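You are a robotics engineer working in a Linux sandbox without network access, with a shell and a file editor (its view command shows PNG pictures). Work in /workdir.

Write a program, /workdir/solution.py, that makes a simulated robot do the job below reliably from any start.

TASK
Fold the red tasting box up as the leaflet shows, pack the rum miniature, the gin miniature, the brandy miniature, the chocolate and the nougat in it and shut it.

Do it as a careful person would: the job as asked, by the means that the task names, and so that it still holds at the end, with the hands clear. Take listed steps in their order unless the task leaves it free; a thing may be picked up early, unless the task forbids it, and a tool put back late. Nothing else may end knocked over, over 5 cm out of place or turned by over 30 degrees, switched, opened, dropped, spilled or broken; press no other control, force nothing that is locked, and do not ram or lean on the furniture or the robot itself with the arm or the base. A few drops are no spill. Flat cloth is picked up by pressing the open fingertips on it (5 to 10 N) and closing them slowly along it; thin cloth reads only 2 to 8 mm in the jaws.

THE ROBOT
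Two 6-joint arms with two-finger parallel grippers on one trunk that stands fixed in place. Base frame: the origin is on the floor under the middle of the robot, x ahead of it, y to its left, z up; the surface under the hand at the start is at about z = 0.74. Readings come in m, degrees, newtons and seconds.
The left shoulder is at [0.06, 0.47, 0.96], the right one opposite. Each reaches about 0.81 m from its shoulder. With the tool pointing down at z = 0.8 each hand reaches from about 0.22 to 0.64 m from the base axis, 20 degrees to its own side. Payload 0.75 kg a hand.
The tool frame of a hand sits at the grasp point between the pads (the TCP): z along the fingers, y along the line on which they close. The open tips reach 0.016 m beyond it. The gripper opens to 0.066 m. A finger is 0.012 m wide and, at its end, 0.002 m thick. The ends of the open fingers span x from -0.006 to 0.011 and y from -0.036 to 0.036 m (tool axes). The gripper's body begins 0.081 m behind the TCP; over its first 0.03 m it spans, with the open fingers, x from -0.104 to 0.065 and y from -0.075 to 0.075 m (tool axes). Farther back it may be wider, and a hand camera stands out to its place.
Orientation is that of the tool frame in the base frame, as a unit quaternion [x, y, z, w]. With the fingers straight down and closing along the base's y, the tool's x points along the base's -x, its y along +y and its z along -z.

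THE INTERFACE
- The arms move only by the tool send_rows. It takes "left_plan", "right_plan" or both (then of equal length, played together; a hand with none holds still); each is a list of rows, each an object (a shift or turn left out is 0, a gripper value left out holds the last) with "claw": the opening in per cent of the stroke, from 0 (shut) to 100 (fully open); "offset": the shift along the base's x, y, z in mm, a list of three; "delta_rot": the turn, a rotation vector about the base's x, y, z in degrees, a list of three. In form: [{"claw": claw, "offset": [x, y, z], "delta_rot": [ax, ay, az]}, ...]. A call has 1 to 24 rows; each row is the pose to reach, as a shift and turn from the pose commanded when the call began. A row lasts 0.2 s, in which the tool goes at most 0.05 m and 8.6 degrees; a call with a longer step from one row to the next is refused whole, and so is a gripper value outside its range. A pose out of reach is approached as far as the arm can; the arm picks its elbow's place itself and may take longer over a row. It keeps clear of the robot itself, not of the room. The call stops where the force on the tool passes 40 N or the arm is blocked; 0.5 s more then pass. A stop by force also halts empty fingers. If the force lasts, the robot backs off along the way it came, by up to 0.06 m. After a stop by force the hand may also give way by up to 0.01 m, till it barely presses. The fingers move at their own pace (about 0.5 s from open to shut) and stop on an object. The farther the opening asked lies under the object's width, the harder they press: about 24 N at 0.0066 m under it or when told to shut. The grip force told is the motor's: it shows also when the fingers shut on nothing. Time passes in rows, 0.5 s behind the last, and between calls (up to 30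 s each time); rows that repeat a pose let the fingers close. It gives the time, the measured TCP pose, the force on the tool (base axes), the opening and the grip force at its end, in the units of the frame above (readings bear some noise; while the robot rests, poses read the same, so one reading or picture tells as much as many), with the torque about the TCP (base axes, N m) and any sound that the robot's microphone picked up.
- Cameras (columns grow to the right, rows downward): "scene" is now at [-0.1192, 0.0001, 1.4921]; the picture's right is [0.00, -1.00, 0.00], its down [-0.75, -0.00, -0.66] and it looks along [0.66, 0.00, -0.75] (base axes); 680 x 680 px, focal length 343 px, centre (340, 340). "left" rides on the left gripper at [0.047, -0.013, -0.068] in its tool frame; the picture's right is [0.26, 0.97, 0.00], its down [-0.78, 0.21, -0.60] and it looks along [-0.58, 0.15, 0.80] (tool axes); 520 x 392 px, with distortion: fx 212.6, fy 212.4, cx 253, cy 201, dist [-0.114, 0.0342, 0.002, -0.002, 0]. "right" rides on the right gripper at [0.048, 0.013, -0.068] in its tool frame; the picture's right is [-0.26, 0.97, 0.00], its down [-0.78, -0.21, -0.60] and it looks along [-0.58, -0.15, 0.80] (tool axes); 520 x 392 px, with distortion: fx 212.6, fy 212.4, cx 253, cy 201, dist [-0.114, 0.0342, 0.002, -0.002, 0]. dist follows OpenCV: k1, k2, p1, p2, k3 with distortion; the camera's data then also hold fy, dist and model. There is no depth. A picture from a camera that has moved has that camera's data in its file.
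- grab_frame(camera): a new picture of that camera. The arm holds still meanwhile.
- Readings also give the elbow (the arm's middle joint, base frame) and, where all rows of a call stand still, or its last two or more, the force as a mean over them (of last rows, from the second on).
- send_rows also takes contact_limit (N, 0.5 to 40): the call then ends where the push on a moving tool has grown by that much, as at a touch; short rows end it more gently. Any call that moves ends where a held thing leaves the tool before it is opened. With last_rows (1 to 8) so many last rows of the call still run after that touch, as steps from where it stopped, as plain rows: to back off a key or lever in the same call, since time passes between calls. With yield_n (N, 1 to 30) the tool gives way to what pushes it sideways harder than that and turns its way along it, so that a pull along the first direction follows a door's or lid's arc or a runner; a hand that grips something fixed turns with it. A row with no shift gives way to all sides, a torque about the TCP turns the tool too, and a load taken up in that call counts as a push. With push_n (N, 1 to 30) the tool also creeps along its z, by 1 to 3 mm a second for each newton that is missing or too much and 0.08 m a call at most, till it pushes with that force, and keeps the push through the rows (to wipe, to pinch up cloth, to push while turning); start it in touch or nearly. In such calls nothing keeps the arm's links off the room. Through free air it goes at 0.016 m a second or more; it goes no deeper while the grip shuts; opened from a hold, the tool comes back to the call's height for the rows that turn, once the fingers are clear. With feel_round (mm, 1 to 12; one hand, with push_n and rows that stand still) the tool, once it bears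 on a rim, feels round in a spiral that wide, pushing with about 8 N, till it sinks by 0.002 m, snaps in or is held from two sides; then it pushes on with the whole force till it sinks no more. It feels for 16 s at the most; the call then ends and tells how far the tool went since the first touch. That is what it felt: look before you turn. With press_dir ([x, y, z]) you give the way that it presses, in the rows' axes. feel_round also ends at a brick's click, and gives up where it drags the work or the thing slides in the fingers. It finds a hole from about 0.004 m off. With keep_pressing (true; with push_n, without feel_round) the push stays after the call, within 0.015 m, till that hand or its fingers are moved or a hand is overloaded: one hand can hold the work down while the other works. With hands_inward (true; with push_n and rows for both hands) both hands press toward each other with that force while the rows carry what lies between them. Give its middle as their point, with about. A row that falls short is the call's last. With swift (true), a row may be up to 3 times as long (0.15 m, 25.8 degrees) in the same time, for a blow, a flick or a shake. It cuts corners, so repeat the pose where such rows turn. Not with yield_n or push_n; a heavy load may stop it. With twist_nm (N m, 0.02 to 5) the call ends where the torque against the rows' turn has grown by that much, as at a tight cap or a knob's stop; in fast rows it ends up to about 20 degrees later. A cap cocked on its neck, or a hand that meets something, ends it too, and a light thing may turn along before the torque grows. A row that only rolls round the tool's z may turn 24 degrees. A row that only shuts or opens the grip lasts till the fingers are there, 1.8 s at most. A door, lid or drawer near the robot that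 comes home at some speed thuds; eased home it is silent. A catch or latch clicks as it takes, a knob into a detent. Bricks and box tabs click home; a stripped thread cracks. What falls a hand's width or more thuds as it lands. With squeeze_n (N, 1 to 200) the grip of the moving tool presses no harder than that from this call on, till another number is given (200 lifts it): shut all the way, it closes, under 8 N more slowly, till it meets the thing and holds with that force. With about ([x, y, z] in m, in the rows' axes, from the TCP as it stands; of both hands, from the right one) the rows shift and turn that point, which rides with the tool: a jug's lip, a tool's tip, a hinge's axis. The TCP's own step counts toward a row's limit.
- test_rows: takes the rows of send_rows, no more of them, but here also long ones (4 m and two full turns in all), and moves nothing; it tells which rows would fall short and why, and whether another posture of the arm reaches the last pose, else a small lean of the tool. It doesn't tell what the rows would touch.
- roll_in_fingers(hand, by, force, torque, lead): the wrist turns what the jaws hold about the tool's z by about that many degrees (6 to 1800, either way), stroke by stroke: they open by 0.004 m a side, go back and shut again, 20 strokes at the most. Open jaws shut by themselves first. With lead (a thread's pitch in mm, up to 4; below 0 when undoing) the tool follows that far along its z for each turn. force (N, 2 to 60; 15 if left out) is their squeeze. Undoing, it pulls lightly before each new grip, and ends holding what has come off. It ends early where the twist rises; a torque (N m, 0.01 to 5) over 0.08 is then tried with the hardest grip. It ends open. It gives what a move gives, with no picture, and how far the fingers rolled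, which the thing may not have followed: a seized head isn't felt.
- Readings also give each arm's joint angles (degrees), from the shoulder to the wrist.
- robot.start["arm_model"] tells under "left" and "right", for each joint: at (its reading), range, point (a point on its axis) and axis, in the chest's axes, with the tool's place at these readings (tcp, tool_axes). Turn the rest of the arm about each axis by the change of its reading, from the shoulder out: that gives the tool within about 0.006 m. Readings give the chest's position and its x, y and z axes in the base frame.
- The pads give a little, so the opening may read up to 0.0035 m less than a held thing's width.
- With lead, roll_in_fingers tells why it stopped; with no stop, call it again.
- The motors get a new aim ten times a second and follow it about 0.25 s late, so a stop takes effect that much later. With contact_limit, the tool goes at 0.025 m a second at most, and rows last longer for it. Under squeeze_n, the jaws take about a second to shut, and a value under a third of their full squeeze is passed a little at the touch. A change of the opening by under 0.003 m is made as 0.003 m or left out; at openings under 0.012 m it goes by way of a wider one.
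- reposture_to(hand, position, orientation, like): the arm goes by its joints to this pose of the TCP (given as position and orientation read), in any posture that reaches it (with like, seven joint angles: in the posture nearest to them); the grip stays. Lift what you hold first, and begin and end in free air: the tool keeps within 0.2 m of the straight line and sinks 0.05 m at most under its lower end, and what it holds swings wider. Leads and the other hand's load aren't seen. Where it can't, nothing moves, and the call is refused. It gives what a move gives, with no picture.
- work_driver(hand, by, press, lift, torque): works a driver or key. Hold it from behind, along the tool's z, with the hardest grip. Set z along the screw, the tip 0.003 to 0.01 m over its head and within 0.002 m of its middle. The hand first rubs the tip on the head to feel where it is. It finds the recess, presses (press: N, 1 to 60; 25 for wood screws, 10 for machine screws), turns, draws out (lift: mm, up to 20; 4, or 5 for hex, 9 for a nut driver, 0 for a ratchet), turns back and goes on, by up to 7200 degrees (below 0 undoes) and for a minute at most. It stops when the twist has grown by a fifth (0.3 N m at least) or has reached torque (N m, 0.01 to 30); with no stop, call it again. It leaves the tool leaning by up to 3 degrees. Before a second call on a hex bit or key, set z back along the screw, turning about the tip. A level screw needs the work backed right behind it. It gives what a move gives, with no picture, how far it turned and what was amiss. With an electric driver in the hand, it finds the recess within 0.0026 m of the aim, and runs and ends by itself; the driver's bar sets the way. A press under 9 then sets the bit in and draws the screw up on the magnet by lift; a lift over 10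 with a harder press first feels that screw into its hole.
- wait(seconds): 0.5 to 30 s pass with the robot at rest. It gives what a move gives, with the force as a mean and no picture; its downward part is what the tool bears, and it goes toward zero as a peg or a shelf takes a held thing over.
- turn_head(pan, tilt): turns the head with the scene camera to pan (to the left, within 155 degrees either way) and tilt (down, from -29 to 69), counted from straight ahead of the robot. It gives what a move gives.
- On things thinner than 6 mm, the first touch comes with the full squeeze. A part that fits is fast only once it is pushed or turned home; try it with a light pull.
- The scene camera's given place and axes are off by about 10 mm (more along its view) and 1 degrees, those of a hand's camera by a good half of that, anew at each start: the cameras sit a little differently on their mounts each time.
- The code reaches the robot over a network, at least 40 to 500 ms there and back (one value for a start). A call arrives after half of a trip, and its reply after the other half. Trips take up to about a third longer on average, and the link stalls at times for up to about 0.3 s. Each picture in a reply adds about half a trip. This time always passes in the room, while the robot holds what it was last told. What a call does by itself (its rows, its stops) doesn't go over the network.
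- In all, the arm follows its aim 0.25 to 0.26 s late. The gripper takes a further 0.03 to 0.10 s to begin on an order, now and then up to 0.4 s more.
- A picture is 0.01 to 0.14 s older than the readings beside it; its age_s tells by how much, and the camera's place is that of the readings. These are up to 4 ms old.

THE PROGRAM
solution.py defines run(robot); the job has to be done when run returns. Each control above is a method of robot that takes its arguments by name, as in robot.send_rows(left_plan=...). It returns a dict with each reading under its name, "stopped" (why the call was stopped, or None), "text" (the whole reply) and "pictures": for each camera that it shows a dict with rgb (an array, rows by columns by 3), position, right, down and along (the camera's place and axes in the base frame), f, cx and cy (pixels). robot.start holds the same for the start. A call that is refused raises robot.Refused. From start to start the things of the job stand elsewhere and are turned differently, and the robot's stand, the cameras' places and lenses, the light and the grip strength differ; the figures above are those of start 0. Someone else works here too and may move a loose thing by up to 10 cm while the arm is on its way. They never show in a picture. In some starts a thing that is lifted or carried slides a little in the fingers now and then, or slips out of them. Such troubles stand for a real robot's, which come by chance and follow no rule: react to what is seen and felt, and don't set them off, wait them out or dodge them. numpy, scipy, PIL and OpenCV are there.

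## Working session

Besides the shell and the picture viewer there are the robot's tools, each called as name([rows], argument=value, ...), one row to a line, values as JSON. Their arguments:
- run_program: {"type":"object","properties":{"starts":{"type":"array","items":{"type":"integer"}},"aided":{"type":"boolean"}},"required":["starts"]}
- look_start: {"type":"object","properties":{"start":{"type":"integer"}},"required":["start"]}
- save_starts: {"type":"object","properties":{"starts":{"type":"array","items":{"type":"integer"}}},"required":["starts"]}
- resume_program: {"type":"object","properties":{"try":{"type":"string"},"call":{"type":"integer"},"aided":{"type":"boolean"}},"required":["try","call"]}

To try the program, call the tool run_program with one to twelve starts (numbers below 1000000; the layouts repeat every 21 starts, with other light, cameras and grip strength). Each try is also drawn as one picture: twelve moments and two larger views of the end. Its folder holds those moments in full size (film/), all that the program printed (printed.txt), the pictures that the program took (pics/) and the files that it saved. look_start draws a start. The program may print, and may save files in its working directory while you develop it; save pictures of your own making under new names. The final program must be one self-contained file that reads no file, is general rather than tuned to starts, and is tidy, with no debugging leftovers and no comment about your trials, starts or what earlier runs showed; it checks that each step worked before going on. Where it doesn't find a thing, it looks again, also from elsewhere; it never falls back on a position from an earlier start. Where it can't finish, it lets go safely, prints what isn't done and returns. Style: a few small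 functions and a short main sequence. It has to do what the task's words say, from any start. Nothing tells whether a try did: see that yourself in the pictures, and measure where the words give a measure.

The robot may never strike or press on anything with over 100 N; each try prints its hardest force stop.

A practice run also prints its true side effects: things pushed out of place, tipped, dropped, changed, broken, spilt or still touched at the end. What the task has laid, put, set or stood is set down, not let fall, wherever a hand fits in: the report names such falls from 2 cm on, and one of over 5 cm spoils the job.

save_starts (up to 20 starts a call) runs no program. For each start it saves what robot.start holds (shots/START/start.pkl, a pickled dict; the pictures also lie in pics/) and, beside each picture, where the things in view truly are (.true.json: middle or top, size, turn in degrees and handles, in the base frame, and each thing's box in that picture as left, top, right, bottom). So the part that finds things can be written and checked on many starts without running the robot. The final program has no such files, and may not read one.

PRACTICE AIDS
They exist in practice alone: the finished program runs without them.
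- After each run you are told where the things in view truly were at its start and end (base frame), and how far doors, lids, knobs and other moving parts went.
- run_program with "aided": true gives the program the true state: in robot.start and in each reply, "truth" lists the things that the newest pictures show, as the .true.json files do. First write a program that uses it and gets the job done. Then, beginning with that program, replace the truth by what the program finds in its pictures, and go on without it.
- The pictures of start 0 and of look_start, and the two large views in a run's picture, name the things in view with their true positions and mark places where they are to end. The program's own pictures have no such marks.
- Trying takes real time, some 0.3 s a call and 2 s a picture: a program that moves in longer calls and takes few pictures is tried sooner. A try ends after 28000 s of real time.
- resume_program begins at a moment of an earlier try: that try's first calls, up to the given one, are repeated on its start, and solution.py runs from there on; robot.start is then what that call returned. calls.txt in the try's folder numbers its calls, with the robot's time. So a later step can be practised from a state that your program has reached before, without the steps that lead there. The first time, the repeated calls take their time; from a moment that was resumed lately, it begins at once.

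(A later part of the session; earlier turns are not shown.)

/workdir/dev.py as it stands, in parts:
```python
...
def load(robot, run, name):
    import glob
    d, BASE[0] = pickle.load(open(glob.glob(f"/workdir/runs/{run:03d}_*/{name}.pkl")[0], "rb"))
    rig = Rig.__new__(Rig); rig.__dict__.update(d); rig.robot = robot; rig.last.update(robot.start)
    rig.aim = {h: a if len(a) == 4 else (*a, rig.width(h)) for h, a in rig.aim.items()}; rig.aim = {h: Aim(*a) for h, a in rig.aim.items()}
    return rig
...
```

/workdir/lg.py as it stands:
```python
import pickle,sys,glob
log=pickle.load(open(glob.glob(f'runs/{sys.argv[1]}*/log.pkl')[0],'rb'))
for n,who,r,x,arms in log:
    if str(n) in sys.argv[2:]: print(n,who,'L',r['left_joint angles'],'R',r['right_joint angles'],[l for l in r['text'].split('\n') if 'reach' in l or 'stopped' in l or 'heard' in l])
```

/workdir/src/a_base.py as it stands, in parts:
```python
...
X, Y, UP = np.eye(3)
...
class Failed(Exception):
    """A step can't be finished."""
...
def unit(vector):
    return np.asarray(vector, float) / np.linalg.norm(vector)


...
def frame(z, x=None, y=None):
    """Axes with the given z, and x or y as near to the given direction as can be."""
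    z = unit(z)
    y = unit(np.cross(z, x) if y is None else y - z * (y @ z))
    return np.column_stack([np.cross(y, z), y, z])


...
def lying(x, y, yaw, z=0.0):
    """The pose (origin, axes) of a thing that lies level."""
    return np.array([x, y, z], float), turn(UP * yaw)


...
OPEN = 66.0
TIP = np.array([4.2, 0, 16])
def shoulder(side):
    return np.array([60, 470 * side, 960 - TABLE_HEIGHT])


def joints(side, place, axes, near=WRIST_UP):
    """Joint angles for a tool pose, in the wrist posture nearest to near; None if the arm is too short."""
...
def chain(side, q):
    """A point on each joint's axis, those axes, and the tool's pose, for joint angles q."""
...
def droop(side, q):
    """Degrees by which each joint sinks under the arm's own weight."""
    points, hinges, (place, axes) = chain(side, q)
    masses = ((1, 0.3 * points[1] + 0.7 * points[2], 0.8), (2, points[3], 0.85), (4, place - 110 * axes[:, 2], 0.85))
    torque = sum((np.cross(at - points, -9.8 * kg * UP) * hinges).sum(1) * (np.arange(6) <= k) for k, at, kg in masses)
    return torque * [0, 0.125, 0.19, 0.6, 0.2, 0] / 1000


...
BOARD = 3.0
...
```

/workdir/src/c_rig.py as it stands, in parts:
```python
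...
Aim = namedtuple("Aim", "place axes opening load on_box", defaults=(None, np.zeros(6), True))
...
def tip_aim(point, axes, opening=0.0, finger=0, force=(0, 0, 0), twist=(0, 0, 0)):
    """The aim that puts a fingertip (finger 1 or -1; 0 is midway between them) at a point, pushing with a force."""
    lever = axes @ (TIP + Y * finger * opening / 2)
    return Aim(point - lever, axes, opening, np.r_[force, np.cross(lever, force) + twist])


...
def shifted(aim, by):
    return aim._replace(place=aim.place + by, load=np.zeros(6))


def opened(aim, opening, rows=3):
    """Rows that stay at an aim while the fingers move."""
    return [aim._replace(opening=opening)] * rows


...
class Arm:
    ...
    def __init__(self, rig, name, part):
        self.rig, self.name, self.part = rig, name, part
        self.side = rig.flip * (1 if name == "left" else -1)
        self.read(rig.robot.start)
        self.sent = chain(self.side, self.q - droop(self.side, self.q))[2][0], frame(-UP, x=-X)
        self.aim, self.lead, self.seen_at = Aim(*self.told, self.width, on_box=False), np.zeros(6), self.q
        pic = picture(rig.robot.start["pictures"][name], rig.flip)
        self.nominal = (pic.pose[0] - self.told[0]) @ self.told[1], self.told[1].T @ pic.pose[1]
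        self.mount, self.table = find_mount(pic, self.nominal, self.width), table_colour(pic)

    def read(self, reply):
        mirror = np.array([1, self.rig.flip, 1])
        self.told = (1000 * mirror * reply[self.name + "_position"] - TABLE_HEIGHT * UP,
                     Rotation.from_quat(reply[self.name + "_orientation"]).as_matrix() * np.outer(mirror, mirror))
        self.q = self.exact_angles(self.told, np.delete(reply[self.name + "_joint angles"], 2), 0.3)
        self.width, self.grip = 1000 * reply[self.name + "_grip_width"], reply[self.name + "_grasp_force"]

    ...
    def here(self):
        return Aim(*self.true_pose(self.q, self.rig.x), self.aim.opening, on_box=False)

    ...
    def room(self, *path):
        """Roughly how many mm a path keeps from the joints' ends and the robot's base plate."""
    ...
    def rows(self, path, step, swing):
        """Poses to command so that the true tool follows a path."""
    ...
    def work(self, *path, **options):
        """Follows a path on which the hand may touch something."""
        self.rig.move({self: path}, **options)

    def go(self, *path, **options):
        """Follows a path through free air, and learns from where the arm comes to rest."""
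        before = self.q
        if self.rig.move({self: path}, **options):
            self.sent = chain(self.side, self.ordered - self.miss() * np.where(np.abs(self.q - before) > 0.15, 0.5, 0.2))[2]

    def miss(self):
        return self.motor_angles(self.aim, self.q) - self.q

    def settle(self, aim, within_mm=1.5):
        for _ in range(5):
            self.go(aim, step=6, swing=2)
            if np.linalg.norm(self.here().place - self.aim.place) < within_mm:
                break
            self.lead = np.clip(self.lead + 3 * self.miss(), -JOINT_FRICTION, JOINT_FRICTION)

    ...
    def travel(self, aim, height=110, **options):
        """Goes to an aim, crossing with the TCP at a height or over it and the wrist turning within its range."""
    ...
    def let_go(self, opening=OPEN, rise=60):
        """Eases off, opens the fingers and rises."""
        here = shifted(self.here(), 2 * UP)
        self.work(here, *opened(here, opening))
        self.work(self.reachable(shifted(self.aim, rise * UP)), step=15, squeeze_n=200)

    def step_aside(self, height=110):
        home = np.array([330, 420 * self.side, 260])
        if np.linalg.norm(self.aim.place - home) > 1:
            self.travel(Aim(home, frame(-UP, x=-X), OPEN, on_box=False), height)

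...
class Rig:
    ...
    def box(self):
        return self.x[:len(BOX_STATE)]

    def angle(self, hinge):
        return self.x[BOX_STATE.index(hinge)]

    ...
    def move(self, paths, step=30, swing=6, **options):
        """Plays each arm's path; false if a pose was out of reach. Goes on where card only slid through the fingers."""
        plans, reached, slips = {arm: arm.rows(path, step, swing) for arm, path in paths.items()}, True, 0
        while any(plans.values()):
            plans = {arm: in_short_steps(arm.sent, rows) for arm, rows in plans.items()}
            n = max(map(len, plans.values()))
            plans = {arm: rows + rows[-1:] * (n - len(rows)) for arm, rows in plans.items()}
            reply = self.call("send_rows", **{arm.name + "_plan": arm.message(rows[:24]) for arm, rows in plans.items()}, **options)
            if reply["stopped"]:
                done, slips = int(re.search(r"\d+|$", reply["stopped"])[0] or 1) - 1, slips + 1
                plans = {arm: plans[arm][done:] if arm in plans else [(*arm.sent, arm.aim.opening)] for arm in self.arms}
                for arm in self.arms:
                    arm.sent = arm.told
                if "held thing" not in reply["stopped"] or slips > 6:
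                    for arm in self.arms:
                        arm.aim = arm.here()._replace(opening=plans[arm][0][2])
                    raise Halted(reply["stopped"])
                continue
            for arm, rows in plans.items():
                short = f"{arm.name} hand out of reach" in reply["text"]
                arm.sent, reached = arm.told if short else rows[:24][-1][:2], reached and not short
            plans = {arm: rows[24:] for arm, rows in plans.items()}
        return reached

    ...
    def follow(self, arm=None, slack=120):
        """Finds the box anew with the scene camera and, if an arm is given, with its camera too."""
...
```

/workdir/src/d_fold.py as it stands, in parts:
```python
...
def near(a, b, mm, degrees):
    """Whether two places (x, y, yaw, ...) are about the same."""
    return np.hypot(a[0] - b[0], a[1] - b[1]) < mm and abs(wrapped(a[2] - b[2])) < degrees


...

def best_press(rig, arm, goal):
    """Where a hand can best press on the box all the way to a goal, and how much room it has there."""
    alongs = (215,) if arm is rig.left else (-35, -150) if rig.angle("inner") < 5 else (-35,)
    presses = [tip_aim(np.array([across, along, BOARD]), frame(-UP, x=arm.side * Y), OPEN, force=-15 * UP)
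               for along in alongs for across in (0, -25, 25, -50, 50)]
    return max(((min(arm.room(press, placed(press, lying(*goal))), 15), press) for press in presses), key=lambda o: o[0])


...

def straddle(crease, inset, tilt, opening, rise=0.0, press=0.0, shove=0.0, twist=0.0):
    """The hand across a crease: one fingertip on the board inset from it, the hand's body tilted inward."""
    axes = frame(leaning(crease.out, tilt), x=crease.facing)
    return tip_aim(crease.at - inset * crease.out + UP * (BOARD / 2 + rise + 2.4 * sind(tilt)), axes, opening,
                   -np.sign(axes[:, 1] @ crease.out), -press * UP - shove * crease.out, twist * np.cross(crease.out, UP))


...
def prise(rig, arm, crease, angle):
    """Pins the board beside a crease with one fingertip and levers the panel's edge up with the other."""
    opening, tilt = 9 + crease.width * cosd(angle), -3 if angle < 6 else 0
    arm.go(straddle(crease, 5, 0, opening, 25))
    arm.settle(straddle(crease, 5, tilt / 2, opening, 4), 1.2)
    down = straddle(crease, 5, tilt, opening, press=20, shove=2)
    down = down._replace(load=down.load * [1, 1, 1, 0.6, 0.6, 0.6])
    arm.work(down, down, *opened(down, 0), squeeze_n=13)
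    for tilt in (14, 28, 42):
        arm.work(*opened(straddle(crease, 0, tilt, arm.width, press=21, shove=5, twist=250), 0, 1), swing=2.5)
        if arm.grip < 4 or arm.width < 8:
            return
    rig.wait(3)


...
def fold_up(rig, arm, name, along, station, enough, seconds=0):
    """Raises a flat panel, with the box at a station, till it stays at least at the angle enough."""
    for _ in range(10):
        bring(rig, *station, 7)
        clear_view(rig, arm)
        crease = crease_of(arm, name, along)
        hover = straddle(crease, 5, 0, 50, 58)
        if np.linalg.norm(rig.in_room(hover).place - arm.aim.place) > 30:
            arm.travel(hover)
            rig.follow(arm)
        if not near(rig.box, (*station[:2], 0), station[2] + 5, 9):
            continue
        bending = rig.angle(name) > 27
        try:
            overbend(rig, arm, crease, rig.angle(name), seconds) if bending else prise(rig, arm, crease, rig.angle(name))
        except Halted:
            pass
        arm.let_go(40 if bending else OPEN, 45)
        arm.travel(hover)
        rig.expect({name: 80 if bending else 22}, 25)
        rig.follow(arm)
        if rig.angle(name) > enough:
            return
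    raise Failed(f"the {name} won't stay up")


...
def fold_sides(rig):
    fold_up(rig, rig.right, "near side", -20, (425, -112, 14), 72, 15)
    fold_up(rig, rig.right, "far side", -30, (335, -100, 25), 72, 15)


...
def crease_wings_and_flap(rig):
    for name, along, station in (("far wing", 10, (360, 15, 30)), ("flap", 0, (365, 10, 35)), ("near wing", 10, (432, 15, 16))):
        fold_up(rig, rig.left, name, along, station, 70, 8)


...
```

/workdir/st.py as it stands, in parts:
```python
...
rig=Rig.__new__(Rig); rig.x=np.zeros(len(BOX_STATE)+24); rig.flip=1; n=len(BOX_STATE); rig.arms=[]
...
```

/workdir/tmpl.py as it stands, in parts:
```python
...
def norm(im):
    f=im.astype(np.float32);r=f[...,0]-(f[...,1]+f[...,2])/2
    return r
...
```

```bash
cd /workdir
python3 - <<'E'
p='src/d_fold.py'; s=open(p).read()
a=s.index("def best_press("); b=s.index("def straddle(")
s=s[:a]+'''def drag_path(rig, arm, goal):
    """The roomiest path of a shut hand that presses on the box and drags it to a goal."""
    poses = [lying(*state) for state in np.linspace(rig.box[:3], goal, 9)]

    def path(across, along):
        points = [origin + axes @ [across, along, BOARD] for origin, axes in poses]
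        force = 6 * (points[-1] - points[0]) / (np.linalg.norm(points[-1] - points[0]) + 3) - 15 * UP
        return [tip_aim(point, frame(-UP, x=arm.side * Y), force=force)._replace(on_box=False) for point in points]

    alongs = (215,) if arm is rig.left else (-35, -150) if rig.angle("inner") < 5 else (-35,)
    return max((path(across, along) for along in alongs for across in (0, -35, 35, -70, 70)),
               key=lambda aims: min(arm.room(*aims), 15))


def bring(rig, x, y, mm=12, degrees=4):
    """Slides the box under the fingertips to a place, square to the robot."""
    for _ in range(7):
        if near(rig.box, (x, y, 0), mm, degrees):
            return
        before, mm = rig.box[:3].copy(), min(mm, 14)
        paths = {arm: drag_path(rig, arm, before + 1.08 * ([x, y, 0] - before)) for arm in rig.arms}
        rooms = {arm: arm.room(*path) for arm, path in paths.items()}
        paths = {arm: path for arm, path in paths.items() if rooms[arm] >= min(0, max(rooms.values()))}
        for arm in rig.arms:
            arm.travel(shifted(paths[arm][0], 65 * UP)) if arm in paths else arm.step_aside()
        rig.follow()
        if near(rig.box, before, 8, 4):
            try:
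                rig.move({arm: [shifted(path[0], 4 * UP), shifted(path[0], 3 * UP), *path] for arm, path in paths.items()})
            except Halted:
                pass
            rig.move({arm: [shifted(arm.here(), 3 * UP), shifted(arm.here(), 65 * UP)] for arm in paths}, step=15)
            rig.follow()
    raise Failed("the box won't slide to its place")


'''+s[b:]
s=s.replace("""    arm.go(straddle(crease, 5, 0, opening, 25))
    arm.settle(straddle(crease, 5, tilt / 2, opening, 4), 1.2)
""","""    wide = min(OPEN, opening + 10 * (angle > 6))
    arm.go(straddle(crease, 5, 0, wide, 25))
    arm.settle(straddle(crease, 5, tilt / 2, wide, 4))
""")
s=s.replace("(425, -112, 14)","(430, -118, 15)").replace("(432, 15, 16)","(442, 15, 16)").replace("bring(rig, *station, 7)","bring(rig, *station, 5)").replace("station[2] + 5, 9)","station[2] + 5, 7)")
open(p,'w').write(s)
p='src/c_rig.py'; s=open(p).read()
s=s.replace("""        self.work(here, *opened(here, opening))
""","""        dip = max(0, opening - self.width) / 2 * abs(here.axes[2, 1])
        self.work(here, *opened(shifted(here, dip * UP), opening), step=4)
""")
s=s.replace("""            self.sent = chain(self.side, self.ordered - self.miss() * np.where(np.abs(self.q - before) > 0.15, 0.5, 0.2))[2]
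""","""            gain = 1 if self.reset else np.where(np.abs(self.q - before) > 0.15, 0.5, 0.2)
            self.sent, self.reset = chain(self.side, self.ordered - gain * self.miss())[2], False
""")
s=s.replace("self.aim, self.lead, self.seen_at = Aim(*self.told, self.width, on_box=False), np.zeros(6), self.q","self.aim, self.lead, self.seen_at, self.reset = Aim(*self.told, self.width, on_box=False), np.zeros(6), self.q, False")
s=s.replace("""                    arm.sent = arm.told
""","""                    arm.sent, arm.reset = arm.told, True
""")
s=s.replace("""                short = f"{arm.name} hand out of reach" in reply["text"]
                arm.sent, reached = arm.told if short else rows[:24][-1][:2], reached and not short
""","""                arm.sent = rows[:24][-1][:2]
                if f"{arm.name} hand out of reach" in reply["text"]:
                    arm.sent, arm.reset, reached = arm.told, True, False
""")
open(p,'w').write(s)
E
./mk 'D.stop_after=4'
```

```text
(no output)
```

run_program(starts=[0,3,10,8], aided=true)

```text
start 0: the program ran to its end; ended at 341 s after 169 calls; force stops 1, the hardest at 53 N; side effects: none; picture: runs/068_start0/film.png
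truly, at the start (base frame, m): red tasting box middle [0.395, 0.125, 0.741], turned 137.0 degrees; rum miniature middle [0.529, -0.433, 0.75], turned -111.0 degrees; red tasting box inside top [0.394, 0.123, 0.743], turned 137.0 degrees; gin miniature middle [0.375, -0.299, 0.75], turned -10.0 degrees; brandy miniature middle [0.282, -0.233, 0.75], turned 91.0 degrees; chocolate middle [0.371, 0.387, 0.749], turned -27.0 degrees; nougat middle [0.645, 0.408, 0.749], turned 132.0 degrees; red tasting box left lid wing middle [0.345, -0.1, 0.741], turned to 0.0 degrees (shut 90.0, open 0.0); red tasting box lid middle [0.262, -0.02, 0.741], turned to -0.0 degrees (shut 90.0, open 0.0); red tasting box lid flap middle [0.201, -0.087, 0.741], turned to 0.0 degrees (shut 90.0, open 0.0); red tasting box left back ear middle [0.42, -0.034, 0.741], turned to 0.0 degrees (shut 90.0, open 0.0); red tasting box right back ear middle [0.235, 0.136, 0.741], turned to 0.0 degrees (shut 90.0, open 0.0); red tasting box back wall middle [0.327, 0.05, 0.741], turned to -0.0 degrees (shut 90.0, open 0.0); red tasting box right side middle [0.302, 0.21, 0.741], turned to 0.0 degrees (shut 90.0, open 0.0); red tasting box right lid wing middle [0.175, 0.056, 0.741], turned to 0.0 degrees (shut 90.0, open 0.0); red tasting box left side middle [0.488, 0.04, 0.741], turned to 0.0 degrees (shut 90.0, open 0.0)
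truly, at the end (base frame, m): red tasting box middle [0.437, 0.115, 0.742], turned 173.0 degrees; rum miniature middle [0.529, -0.433, 0.75], turned -111.0 degrees; red tasting box inside top [0.437, 0.113, 0.743], turned 173.0 degrees; gin miniature middle [0.318, -0.435, 0.75], turned 180.0 degrees; brandy miniature middle [0.397, -0.435, 0.75], turned 179.0 degrees; chocolate middle [0.329, 0.412, 0.749], turned -90.0 degrees; nougat middle [0.408, 0.416, 0.749], turned -91.0 degrees; red tasting box lid middle [0.414, -0.08, 0.741], turned to 0.0 degrees (shut 90.0, open 0.0); red tasting box front wall middle [0.449, 0.215, 0.742], turned to 0.0 degrees (shut 90.0, open 0.0); red tasting box lid flap middle [0.404, -0.171, 0.742], turned to 0.1 degrees (shut 90.0, open 0.0); red tasting box wall top middle [0.452, 0.242, 0.742], turned to 0.0 degrees (shut 90.0, open 0.0); red tasting box back wall middle [0.425, 0.015, 0.742], turned to -0.0 degrees (shut 90.0, open 0.0); red tasting box right lid wing middle [0.299, -0.07, 0.742], turned to 0.1 degrees (shut 90.0, open 0.0); red tasting box left lid wing middle [0.528, -0.097, 0.742], turned to 0.1 degrees (shut 90.0, open 0.0); red tasting box inner wall middle [0.455, 0.269, 0.742], turned to -0.0 degrees (shut 90.0, open 0.0); red tasting box right side middle [0.312, 0.129, 0.742], turned to 0.1 degrees (shut 90.0, open 0.0)
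truly, parts that move: red tasting box left lid wing turns from 90 (shut) to 0 (open) degrees: 0 at the start, -0.3 to 0.1 on the way, 0.1 at the end; red tasting box lid turns from 90 (shut) to 0 (open) degrees: -0 at the start, -0 to 0.1 on the way, 0 at the end; red tasting box lid flap turns from 90 (shut) to 0 (open) degrees: 0 at the start, 0 to 0.1 on the way, 0.1 at the end; red tasting box left back ear turns from 90 (shut) to 0 (open) degrees: 0 at the start, 0 to 0.1 on the way, 0.1 at the end; red tasting box right back ear turns from 90 (shut) to 0 (open) degrees: 0 at the start, 0 to 0 on the way, 0 at the end; red tasting box back wall turns from 90 (shut) to 0 (open) degrees: -0 at the start, -0 to 0.1 on the way, -0 at the end; red tasting box right side turns from 90 (shut) to 0 (open) degrees: 0 at the start, 0 to 0.1 on the way, 0.1 at the end; red tasting box right lid wing turns from 90 (shut) to 0 (open) degrees: 0 at the start, 0 to 0.1 on the way, 0.1 at the end
FAILED fold the sides up 169 the box won't slide to its place
0@0 1@35 2@127  real 256s (moves 209 pics 31)

start 3: the program ran to its end; ended at 865 s after 378 calls; force stops 0; side effects: none; picture: runs/068_start3/film.png
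truly, at the start (base frame, m): red tasting box middle [0.428, -0.013, 0.741], turned 26.0 degrees; rum miniature middle [0.328, -0.3, 0.75], turned 148.0 degrees; red tasting box inside top [0.427, -0.012, 0.743], turned 26.0 degrees; gin miniature middle [0.655, -0.208, 0.75], turned -54.0 degrees; brandy miniature middle [0.304, -0.435, 0.75], turned 155.0 degrees; chocolate middle [0.37, 0.347, 0.749], turned 138.0 degrees; nougat middle [0.421, 0.486, 0.749], turned 125.0 degrees; red tasting box left front ear middle [0.36, -0.161, 0.741], turned to -0.0 degrees (shut 90.0, open 0.0); red tasting box inner wall middle [0.496, -0.153, 0.741], turned to -0.0 degrees (shut 90.0, open 0.0); red tasting box wall top middle [0.484, -0.129, 0.741], turned to -0.0 degrees (shut 90.0, open 0.0); red tasting box front wall middle [0.472, -0.104, 0.741], turned to -0.0 degrees (shut 90.0, open 0.0); red tasting box lid middle [0.342, 0.163, 0.741], turned to -0.0 degrees (shut 90.0, open 0.0); red tasting box left side middle [0.315, -0.069, 0.741], turned to 0.0 degrees (shut 90.0, open 0.0); red tasting box back wall middle [0.383, 0.077, 0.741], turned to -0.0 degrees (shut 90.0, open 0.0); red tasting box left lid wing middle [0.237, 0.115, 0.741], turned to 0.0 degrees (shut 90.0, open 0.0); red tasting box left back ear middle [0.271, 0.021, 0.741], turned to 0.0 degrees (shut 90.0, open 0.0)
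truly, at the end (base frame, m): red tasting box middle [0.367, 0.006, 0.742], turned 1.0 degrees; rum miniature middle [0.395, -0.435, 0.75], turned -1.0 degrees; red tasting box inside top [0.367, 0.008, 0.743], turned 1.0 degrees; gin miniature middle [0.476, -0.436, 0.75], turned -1.0 degrees; brandy miniature middle [0.304, -0.435, 0.75], turned 155.0 degrees; chocolate middle [0.323, 0.413, 0.749], turned 90.0 degrees; nougat middle [0.421, 0.486, 0.749], turned 125.0 degrees; red tasting box wall top middle [0.368, -0.067, 0.789], turned to 92.2 degrees (shut 90.0, open 0.0); red tasting box inner wall middle [0.368, -0.063, 0.766], turned to 86.9 degrees (shut 90.0, open 0.0); red tasting box front wall middle [0.368, -0.07, 0.766], turned to 89.4 degrees (shut 90.0, open 0.0); red tasting box left side middle [0.265, 0.005, 0.766], turned to 89.5 degrees (shut 90.0, open 0.0); red tasting box right side middle [0.469, 0.008, 0.766], turned to 89.5 degrees (shut 90.0, open 0.0); red tasting box left back ear middle [0.291, 0.08, 0.766], turned to 87.4 degrees (shut 90.0, open 0.0); red tasting box right back ear middle [0.441, 0.082, 0.766], turned to 88.1 degrees (shut 90.0, open 0.0); red tasting box back wall middle [0.365, 0.107, 0.742], turned to -0.1 degrees (shut 90.0, open 0.0); red tasting box lid flap middle [0.362, 0.294, 0.742], turned to 0.1 degrees (shut 90.0, open 0.0)
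truly, parts that move: red tasting box left front ear turns from 90 (shut) to 0 (open) degrees: -0 at the start, -3.6 to 149.9 on the way, 89.6 at the end; red tasting box inner wall turns from 90 (shut) to 0 (open) degrees: -0 at the start, -0 to 109.2 on the way, 86.9 at the end; red tasting box wall top turns from 90 (shut) to 0 (open) degrees: -0 at the start, -0.2 to 92.2 on the way, 92.2 at the end; red tasting box front wall turns from 90 (shut) to 0 (open) degrees: -0 at the start, -1.1 to 93.7 on the way, 89.4 at the end; red tasting box lid turns from 90 (shut) to 0 (open) degrees: -0 at the start, -0 to 0.5 on the way, 0 at the end; red tasting box left side turns from 90 (shut) to 0 (open) degrees: 0 at the start, 0 to 137 on the way, 89.5 at the end; red tasting box back wall turns from 90 (shut) to 0 (open) degrees: -0 at the start, -0.6 to 0.2 on the way, -0.1 at the end; red tasting box left lid wing turns from 90 (shut) to 0 (open) degrees: 0 at the start, 0 to 0.1 on the way, 0.1 at the end
0@0 1@35 2@99 3@249 4@313 5@378 fr89 ri92 in87 ns90 nfe90 nbe87 fs90 ffe90 fbe88 real 787s (moves 702 pics 59)

start 10: the program ran to its end; ended at 269 s after 153 calls; force stops 7, the hardest at 47 N; side effects: none; picture: runs/068_start10/film.png
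truly, at the start (base frame, m): red tasting box middle [0.33, -0.012, 0.741], turned 25.0 degrees; rum miniature middle [0.278, -0.242, 0.75], turned -102.0 degrees; red tasting box inside top [0.329, -0.011, 0.743], turned 25.0 degrees; gin miniature middle [0.437, -0.333, 0.75], turned -48.0 degrees; brandy miniature middle [0.246, -0.389, 0.75], turned 156.0 degrees; chocolate middle [0.367, 0.34, 0.749], turned 111.0 degrees; nougat middle [0.496, 0.434, 0.749], turned 41.0 degrees; red tasting box inner wall middle [0.396, -0.153, 0.741], turned to -0.0 degrees (shut 90.0, open 0.0); red tasting box wall top middle [0.384, -0.128, 0.741], turned to -0.0 degrees (shut 90.0, open 0.0); red tasting box front wall middle [0.373, -0.104, 0.741], turned to -0.0 degrees (shut 90.0, open 0.0); red tasting box back wall middle [0.287, 0.079, 0.741], turned to -0.0 degrees (shut 90.0, open 0.0); red tasting box left front ear middle [0.26, -0.158, 0.741], turned to -0.0 degrees (shut 90.0, open 0.0); red tasting box lid middle [0.247, 0.165, 0.741], turned to -0.0 degrees (shut 90.0, open 0.0); red tasting box right front ear middle [0.487, -0.052, 0.741], turned to -0.0 degrees (shut 90.0, open 0.0); red tasting box left back ear middle [0.174, 0.025, 0.741], turned to 0.0 degrees (shut 90.0, open 0.0); red tasting box right back ear middle [0.401, 0.132, 0.741], turned to 0.0 degrees (shut 90.0, open 0.0)
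truly, at the end (base frame, m): red tasting box middle [0.371, -0.055, 0.742], turned 19.0 degrees; rum miniature middle [0.478, -0.427, 0.75], turned 1.0 degrees; red tasting box inside top [0.371, -0.054, 0.743], turned 19.0 degrees; gin miniature middle [0.398, -0.429, 0.75], turned 0.0 degrees; brandy miniature middle [0.318, -0.428, 0.75], turned -1.0 degrees; chocolate middle [0.323, 0.399, 0.749], turned 92.0 degrees; nougat middle [0.496, 0.434, 0.749], turned 41.0 degrees; red tasting box lid middle [0.307, 0.13, 0.741], turned to 0.0 degrees (shut 90.0, open 0.0); red tasting box lid flap middle [0.277, 0.216, 0.742], turned to 0.1 degrees (shut 90.0, open 0.0); red tasting box front wall middle [0.405, -0.151, 0.742], turned to 0.0 degrees (shut 90.0, open 0.0); red tasting box back wall middle [0.338, 0.04, 0.742], turned to -0.0 degrees (shut 90.0, open 0.0); red tasting box wall top middle [0.414, -0.176, 0.742], turned to -0.0 degrees (shut 90.0, open 0.0); red tasting box right lid wing middle [0.415, 0.171, 0.742], turned to 0.1 degrees (shut 90.0, open 0.0); red tasting box left lid wing middle [0.197, 0.095, 0.742], turned to 0.1 degrees (shut 90.0, open 0.0); red tasting box right side middle [0.49, -0.014, 0.742], turned to 0.1 degrees (shut 90.0, open 0.0); red tasting box left side middle [0.253, -0.097, 0.742], turned to 0.1 degrees (shut 90.0, open 0.0)
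truly, parts that move: red tasting box inner wall turns from 90 (shut) to 0 (open) degrees: -0 at the start, -0 to -0 on the way, 0 at the end; red tasting box wall top turns from 90 (shut) to 0 (open) degrees: -0 at the start, -0 to -0 on the way, -0 at the end; red tasting box front wall turns from 90 (shut) to 0 (open) degrees: -0 at the start, -0 to 0.1 on the way, 0 at the end; red tasting box back wall turns from 90 (shut) to 0 (open) degrees: -0 at the start, -0 to -0 on the way, -0 at the end; red tasting box left front ear turns from 90 (shut) to 0 (open) degrees: -0 at the start, -0 to -0 on the way, -0 at the end; red tasting box lid turns from 90 (shut) to 0 (open) degrees: -0 at the start, -0 to -0 on the way, 0 at the end; red tasting box right front ear turns from 90 (shut) to 0 (open) degrees: -0 at the start, -0 to -0 on the way, -0 at the end; red tasting box left back ear turns from 90 (shut) to 0 (open) degrees: 0 at the start, 0 to 0 on the way, 0 at the end
FAILED fold the sides up 153 the box won't slide to its place
0@0 1@35 2@111  real 204s (moves 161 pics 27)

start 8: the program ran to its end; ended at 915 s after 439 calls; force stops 0; side effects: tasting box front is still touched; tasting box inner is still touched; picture: runs/068_start8/film.png
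truly, at the start (base frame, m): red tasting box middle [0.461, -0.058, 0.741], turned 7.0 degrees; rum miniature middle [0.403, -0.472, 0.75], turned -166.0 degrees; red tasting box inside top [0.46, -0.056, 0.743], turned 7.0 degrees; gin miniature middle [0.594, -0.274, 0.75], turned -63.0 degrees; brandy miniature middle [0.32, -0.268, 0.75], turned 177.0 degrees; chocolate middle [0.566, 0.335, 0.749], turned 4.0 degrees; nougat middle [0.46, 0.41, 0.749], turned 108.0 degrees; red tasting box left front ear middle [0.348, -0.175, 0.741], turned to -0.0 degrees (shut 90.0, open 0.0); red tasting box left back ear middle [0.324, 0.026, 0.741], turned to 0.0 degrees (shut 90.0, open 0.0); red tasting box left lid wing middle [0.322, 0.126, 0.741], turned to 0.0 degrees (shut 90.0, open 0.0); red tasting box inner wall middle [0.479, -0.212, 0.741], turned to -0.0 degrees (shut 90.0, open 0.0); red tasting box wall top middle [0.476, -0.185, 0.741], turned to -0.0 degrees (shut 90.0, open 0.0); red tasting box back wall middle [0.449, 0.042, 0.741], turned to -0.0 degrees (shut 90.0, open 0.0); red tasting box lid middle [0.437, 0.137, 0.741], turned to 0.0 degrees (shut 90.0, open 0.0); red tasting box front wall middle [0.473, -0.158, 0.741], turned to -0.0 degrees (shut 90.0, open 0.0); red tasting box left side middle [0.336, -0.073, 0.741], turned to 0.0 degrees (shut 90.0, open 0.0)
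truly, at the end (base frame, m): red tasting box middle [0.375, 0.002, 0.742], turned 17.0 degrees; rum miniature middle [0.403, -0.472, 0.75], turned -166.0 degrees; red tasting box inside top [0.374, 0.004, 0.743], turned 17.0 degrees; gin miniature middle [0.319, -0.432, 0.75], turned -1.0 degrees; brandy miniature middle [0.481, -0.436, 0.75], turned 0.0 degrees; chocolate middle [0.326, 0.417, 0.749], turned -90.0 degrees; nougat middle [0.46, 0.41, 0.749], turned 108.0 degrees; red tasting box front wall middle [0.398, -0.071, 0.766], turned to 90.2 degrees (shut 90.0, open 0.0); red tasting box inner wall middle [0.395, -0.062, 0.77], turned to 119.5 degrees (shut 90.0, open 0.0); red tasting box wall top middle [0.397, -0.068, 0.792], turned to 51.2 degrees (shut 90.0, open 0.0); red tasting box right side middle [0.473, 0.033, 0.766], turned to 87.7 degrees (shut 90.0, open 0.0); red tasting box left back ear middle [0.28, 0.051, 0.767], turned to 86.8 degrees (shut 90.0, open 0.0); red tasting box left side middle [0.277, -0.028, 0.766], turned to 87.7 degrees (shut 90.0, open 0.0); red tasting box back wall middle [0.345, 0.098, 0.742], turned to -0.0 degrees (shut 90.0, open 0.0); red tasting box right back ear middle [0.425, 0.096, 0.767], turned to 87.1 degrees (shut 90.0, open 0.0); red tasting box lid middle [0.316, 0.19, 0.741], turned to 0.0 degrees (shut 90.0, open 0.0)
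truly, parts that move: red tasting box left front ear turns from 90 (shut) to 0 (open) degrees: -0 at the start, -4.4 to 149.5 on the way, 89.7 at the end; red tasting box left back ear turns from 90 (shut) to 0 (open) degrees: 0 at the start, -4.5 to 149.7 on the way, 86.8 at the end; red tasting box left lid wing turns from 90 (shut) to 0 (open) degrees: 0 at the start, 0 to 0.1 on the way, 0.1 at the end; red tasting box inner wall turns from 90 (shut) to 0 (open) degrees: -0 at the start, -0 to 122.3 on the way, 119.5 at the end; red tasting box wall top turns from 90 (shut) to 0 (open) degrees: -0 at the start, -0.1 to 60 on the way, 51.2 at the end; red tasting box back wall turns from 90 (shut) to 0 (open) degrees: -0 at the start, -1 to 0.2 on the way, -0 at the end; red tasting box lid turns from 90 (shut) to 0 (open) degrees: 0 at the start, 0 to 0.8 on the way, 0 at the end; red tasting box front wall turns from 90 (shut) to 0 (open) degrees: -0 at the start, -0.9 to 93.7 on the way, 90.2 at the end
FAILED roll the front wall over 439 the left arm is too short
0@0 1@35 2@98 3@236 4@299 fr90 ri51 in120 ns88 nfe90 nbe87 fs88 ffe90 real 877s (moves 805 pics 49)
```

```bash
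cd /workdir && ./tr 068_start10 111 153 | grep -v travel | cut -c1-140 | head -8; ./tr 068_start0 127 169 | grep -v travel | cut -c1-140 | head -12;  python3 lg.py 068_start10 115 116 117| cut -c1-330; echo; grep -h " bring<" runs/068_start3/trace.txt runs/068_start8/trace.txt | grep -v -e travel | sed -E 's/ w[0-9.]+ g[0-9]+//g; s/bring<[a-z_<]*//; s/\|[^|]*\|/|/' | awk 'NR%2==1'
```

```text
115 bring L[73 209 5] e[-130 197 2] F[1 -4 1] w0.3 g0 R[-1 -39 4] e[-27 139 1] F[-4 -3 0] w0.0 g18 | | 335 -17 25 !! stopped in row 10 (left
115 FAILED bring stopped in row 10 (left hand): the force on the tool passed its limit at 43 N (the readings are from after the stop); the c
116 bring L[75 209 74] e[2 0 4] F[0 0 -2] w0.0 g0 R[7 -32 79] e[8 7 11] F[0 0 -3] w0.0 g18 | | 335 -17 25 
121 bring L[38 204 5] e[-130 169 2] F[2 -5 2] w0.3 g0 R[-1 -43 6] e[-26 129 3] F[-5 -3 2] w0.0 g18 | | 339 -23 24 !! stopped in row 11 (left
121 FAILED bring stopped in row 11 (left hand): the force on the tool passed its limit at 41 N (the readings are from after the stop); the c
122 bring L[39 204 77] e[1 -1 7] F[0 1 -3] w0.0 g0 R[5 -34 79] e[5 8 8] F[1 1 -2] w0.0 g18 | | 339 -22 24 
127 bring L[38 210 5] e[-127 165 2] F[1 -4 1] w0.0 g0 R[1 -42 3] e[-24 123 0] F[-3 -3 0] w0.0 g18 | | 343 -27 24 !! stopped in row 10 (left 
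127 FAILED bring stopped in row 10 (left hand): the force on the tool passed its limit at 47 N (the readings are from after the stop); the c
131 bring R[16 -44 3] e[1 -9 0] F[0 0 1] w0.0 g17 L[218 99 1] e[-25 7 -2] F[1 -8 4] w0.0 g3 | | 425 -118 26 !! stopped in row 16 (right hand
131 FAILED bring stopped in row 16 (right hand): the force on the tool passed its limit at 53 N (the readings are from after the stop); the 
132 bring R[24 -44 76] e[7 0 8] F[0 0 -3] w0.0 g17 L[219 94 77] e[1 -4 11] F[0 0 -2] w0.0 g0 | | 425 -118 26 
137 bring R[-5 -28 3] e[1 -6 0] F[4 -5 12] w0.0 g17 L[83 196 4] e[-24 -6 1] F[-13 10 23] w0.0 g0 | | 435 -114 15 
138 bring R[-4 -27 67] e[1 1 -1] F[0 -1 -3] w0.0 g16 L[85 196 66] e[2 0 -3] F[0 1 -3] w0.0 g0 | | 435 -114 15 
143 bring R[-9 -35 3] e[4 -10 0] F[8 -2 10] w0.0 g16 L[29 208 4] e[-23 -9 1] F[-15 7 23] w0.0 g0 | | 437 -117 10 
144 bring R[-9 -35 65] e[0 0 -2] F[0 0 -2] w0.0 g16 L[30 209 68] e[0 1 0] F[1 1 -2] w0.0 g0 | | 437 -117 10 
149 bring R[-6 -33 3] e[6 -11 0] F[6 -4 10] w0.0 g16 L[7 216 4] e[-23 -9 1] F[-17 8 26] w0.0 g0 | | 438 -117 8 
150 bring R[-6 -32 68] e[0 1 0] F[-1 0 -3] w0.0 g16 L[7 217 66] e[0 1 -3] F[-1 1 -3] w0.0 g0 | | 438 -117 8 
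155 bring R[-5 -32 3] e[8 -11 0] F[8 -4 10] w0.0 g17 L[0 216 4] e[-21 -10 1] F[-14 3 23] w0.0 g0 | | 438 -117 8 
156 bring R[-5 -33 68] e[0 0 0] F[0 0 -2] w0.0 g17 L[0 217 67] e[0 1 -2] F[0 0 -3] w0.0 g0 | | 438 -115 7 
161 bring R[-4 -35 2] e[10 -11 -1] F[10 -1 8] w0.0 g16 L[0 215 4] e[-18 -9 1] F[-14 6 24] w0.0 g0 | | 438 -115 7 
115 bring<fold_up<fold_sides L [47.6, 27.2, 0.0, 116.2, -0.9, 37.2, -44.1] R [55.9, 47.4, 0.0, 75.1, -0.6, 58.7, -33.4] ['stopped in row 10 (left hand): the force on the tool passed its limit at 43 N (the readings are from after the stop); the commanded pose is now the measured one']
116 bring<fold_up<fold_sides L [47.6, 16.9, 0.0, 115.3, -1.5, 47.7, -43.5] R [56.1, 41.1, 0.0, 71.2, -0.4, 67.4, -33.4] []

103   L[40 85 3] e[-3 2 0] F[-3 12 20] R[-76 -136 3] e[1 0 0] F[7 5 11] | 435 -123 6 
109   L[2 213 3] e[-7 0 0] F[-11 9 20] R[-14 -40 4] e[6 -5 1] F[10 2 10] | 432 -127 4 
155   L[-4 216 3] e[1 2 0] F[4 -2 13] R[-19 -40 4] e[7 -5 1] F[11 3 10] | 439 -124 4 
161   L[-2 215 3] e[2 1 0] F[5 -2 13] R[-17 -39 3] e[6 -4 0] F[10 2 9] | 434 -124 3 
167   L[-1 217 3] e[1 3 0] F[1 3 18] R[-11 -38 3] e[7 -3 0] F[11 3 10] | 433 -124 3 
192   L[-96 239 3] e[4 3 0] F[7 -4 12] R[-111 -18 3] e[4 -4 0] F[8 0 10] | 340 -106 2 
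198   L[-3 215 3] e[2 0 0] F[6 -4 11] R[-12 -37 4] e[6 -3 1] F[9 3 10] | 334 -106 2 
253   L[24 319 3] e[-2 -2 0] F[2 -7 9] R[38 66 4] e[7 -5 1] F[-5 -12 22] | 362 -6 1 
102   L[-5 156 4] e[10 9 0] F[0 12 18] R[-48 -100 4] e[0 0 1] F[6 7 10] | 441 -114 1 
108   L[-6 211 4] e[4 3 1] F[4 2 13] R[-12 -42 4] e[3 0 1] F[8 6 10] | 433 -120 0 
141   L[-19 210 3] e[2 0 1] F[8 -5 9] R[-21 -40 4] e[3 0 1] F[8 5 12] | 431 -122 0 
177   L[-107 231 3] e[4 1 0] F[7 -4 12] R[-109 -24 3] e[5 -4 0] F[8 1 11] | 342 -104 1 
240   L[22 316 3] e[-2 1 0] F[1 -6 9] R[39 63 2] e[2 -2 -1] F[-5 -11 16] | 367 -2 0 
```

```bash
cd /workdir && cat > j4.py <<'E'
import pickle,sys,glob,numpy as np
exec(open('src/a_base.py').read()); np.set_printoptions(precision=1,suppress=True,linewidth=200)
K=np.array([0.45,0.25,0.22,0.8,0.36,1.5]); FR=np.array([0.22,0.82,0.42,0.05,0.08,0.3])
for run in sys.argv[1:]:
  log=pickle.load(open(glob.glob(f'runs/{run}*/log.pkl')[0],'rb'))
  for pv,(n,who,r,x,arms),nx in zip(log,log[1:],log[2:]):
   for name,side in (('left',1),('right',-1)):
    def Q(r):
        told=(1000*np.array(r[name+'_position'])-740*UP,Rotation.from_quat(r[name+'_orientation']).as_matrix())
        return joints(side,*told,np.delete(r[name+'_joint angles'],2)),told
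    if 'bring' in who and np.any(arms[name][0][3]) and not r['stopped']:
        q,t=Q(r); q0,t0=Q(pv[2]); d=(t[0]-t0[0])[:2]
        if np.linalg.norm(d)<35: continue
        q0=joints(side,np.r_[t0[0][:2],t[0][2]],t0[1],q0)
        c=joints(side,*nx[4][name][1],q); tau=(c-q+droop(side,q)-FR*np.sign(q-q0))/K
        P,H,(pl,ax)=chain(side,q); J=np.cross(H,pl+ax@TIP-P)/1000; w=np.array([3,1,1,3,2,0])
        F=np.linalg.lstsq(J*w[:,None],tau*w,rcond=None)[0]; out=unit((pl-shoulder(side))[:2])
        print(run,n,name,'d',d,'outward %.1f'%(unit(d)@out),'F',F,'along %.1f mu %.2f'%(F[:2]@unit(d),F[:2]@unit(d)/-F[2]))
E
python3 j4.py 065 067_start3 067_start10 068_start3 068_start8
```

```text
065 112 right d [-51.5 -15.8] outward -0.9 F [ -4.9   2.5 -19.8] along 4.0 mu 0.20
065 190 right d [-85.6 -33.7] outward -0.8 F [ -3.6   5.  -22.9] along 1.5 mu 0.07
067_start3 106 left d [ 93.2 -89.5] outward 1.0 F [  3.7  -9.4 -20. ] along 9.2 mu 0.46
067_start3 106 right d [ -29.8 -112.8] outward -0.8 F [  2.2  -1.5 -16.4] along 0.9 mu 0.05
067_start10 113 right d [ 71.3 -97.7] outward -0.1 F [  5.2  -6.9 -15.6] along 8.6 mu 0.55
067_start10 121 left d [ 87.  -33.1] outward 0.9 F [ 10.8  -5.3 -22. ] along 12.0 mu 0.54
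067_start10 121 right d [ 24.4 -34.5] outward -0.1 F [  3.7  -1.2 -17.1] along 3.1 mu 0.18
067_start10 191 left d [-72.7   9.3] outward -0.7 F [ -6.   -2.  -15.4] along 5.7 mu 0.37
067_start10 191 right d [-93.4  -1. ] outward -0.6 F [ -5.3   4.8 -17.2] along 5.3 mu 0.31
068_start3 103 left d [ 94.7 -98.1] outward 1.0 F [  5.   -3.6 -14. ] along 6.0 mu 0.43
068_start3 103 right d [ -22.2 -122.8] outward -0.8 F [ -1.4  -6.3 -15.5] along 6.4 mu 0.41
068_start3 192 left d [-94.1  19. ] outward -0.7 F [ -6.6  -2.9 -17.7] along 5.8 mu 0.33
068_start3 192 right d [-107.5    9.6] outward -0.6 F [ -6.7   5.3 -18.5] along 7.2 mu 0.39
068_start3 253 left d [ 27.5 105.2] outward -0.4 F [  4.2   6.  -17.4] along 6.8 mu 0.39
068_start3 253 right d [41.4 99. ] outward 1.0 F [ -0.1   8.8 -16.4] along 8.1 mu 0.50
068_start8 102 left d [  1.3 -59.9] outward 0.7 F [  0.5 -13.6 -18.7] along 13.6 mu 0.73
068_start8 102 right d [-41.3 -70.6] outward -0.9 F [  0.4  -2.4 -19.1] along 1.9 mu 0.10
068_start8 177 left d [-108.3   15.1] outward -0.7 F [ -8.9   1.6 -13.7] along 9.0 mu 0.66
068_start8 177 right d [-110.7   11.7] outward -0.5 F [ -8.    4.  -16.7] along 8.4 mu 0.50
068_start8 240 left d [ 28.3 100.7] outward -0.4 F [  3.3   4.7 -16.6] along 5.5 mu 0.33
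068_start8 240 right d [47.3 96.3] outward 1.0 F [  2.7   8.  -15.4] along 8.3 mu 0.54
```

```bash
cd /workdir && sed -i 's/if np.linalg.norm(d)<35: continue/if np.linalg.norm(d)<3: continue/' j4.py && python3 j4.py 068_start0 | head -8; cat sheet.py | head -30; ls runs/068_start0 | head -50 | tr '\n' ' '; python3 - <<'E'
import cv2,numpy as np
ims=[cv2.imread(p) for p in ('runs/068_start0/0169_s.jpg','runs/068_start0/0148_s.jpg','runs/068_start10/0114_s.jpg','runs/068_start10/0117_s.jpg')]
cv2.imwrite('v/a.png',np.vstack([np.hstack(ims[:2]),np.hstack(ims[2:])]))
E
```

```text
import cv2, numpy as np,glob,sys
# usage: sheet.py run cols scale sel [crop x0,y0,x1,y1]   sel: python slice or comma list of substrings
run=sorted(glob.glob(f'runs/{int(sys.argv[1]):03d}_*'))[0];cols=int(sys.argv[2]);sc=float(sys.argv[3]);sel=sys.argv[4]
fs=sorted(glob.glob(run+'/pics/*.png'))
kind=None
if '@' in sel: kind,sel=sel.split('@')
if kind=='hand': fs=[f for f in fs if 'scene' not in f]
elif kind=='film': fs=sorted(glob.glob(run+'/film/*.png'))
elif kind=='own': fs=sorted(glob.glob(run+'/*.jpg'))
elif kind: fs=[f for f in fs if kind in f]
if ':' in sel: fs=eval('fs['+sel+']')
else: fs=[f for f in fs if any(f.split('/')[-1].startswith(s) for s in sel.split(','))]
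ims=[]
for f in fs:
    i=cv2.imread(f)
    if 'scene' in f or kind=='film':
        x0,y0,x1,y1=map(int,sys.argv[5].split(',')) if len(sys.argv)>5 else (210,250,470,446)
        i=i[y0:y1,x0:x1]; k=520/(x1-x0); i=cv2.resize(i,None,fx=k,fy=k,interpolation=cv2.INTER_CUBIC)
    elif kind!='own': i=i[::-1,::-1]
    i=cv2.resize(i,None,fx=sc,fy=sc,interpolation=cv2.INTER_CUBIC if sc>1 else cv2.INTER_AREA)
    cv2.putText(i,f.split('/')[-1][:-4],(4,16),0,0.55,(0,255,255),1,cv2.LINE_AA);ims.append(i)
H=max(i.shape[0] for i in ims);W=max(i.shape[1] for i in ims)
ims=[np.pad(i,((0,H-i.shape[0]),(0,W-i.shape[1]),(0,0))) for i in ims]
while len(ims)%cols: ims.append(np.zeros_like(ims[0]))
cv2.imwrite('v/a.png',np.vstack([np.hstack(ims[k:k+cols]) for k in range(0,len(ims),cols)]))
0003_s.jpg 0005_s.jpg 0006_R.jpg 0008_R.jpg 0010_R.jpg 0013_R.jpg 0015_R.jpg 0018_R.jpg 0021_s.jpg 0022_L.jpg 0024_L.jpg 0026_L.jpg 0029_L.jpg 0031_L.jpg 0034_L.jpg 0127_s.jpg 0130_s.jpg 0133_s.jpg 0136_s.jpg 0139_s.jpg 0142_s.jpg 0145_s.jpg 0148_s.jpg 0151_s.jpg 0154_s.jpg 0157_s.jpg 0160_s.jpg 0163_s.jpg 0166_s.jpg 0169_s.jpg calls.txt ck0.pkl ck1.pkl ck2.pkl film film.png log.pkl pics printed.txt solution.py trace.txt Traceback (most recent call last):
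  File "/workdir/j4.py", line 15, in <module>
    c=joints(side,*nx[4][name][1],q); tau=(c-q+droop(side,q)-FR*np.sign(q-q0))/K
                                           ~^~
TypeError: unsupported operand type(s) for -: 'NoneType' and 'float'
```

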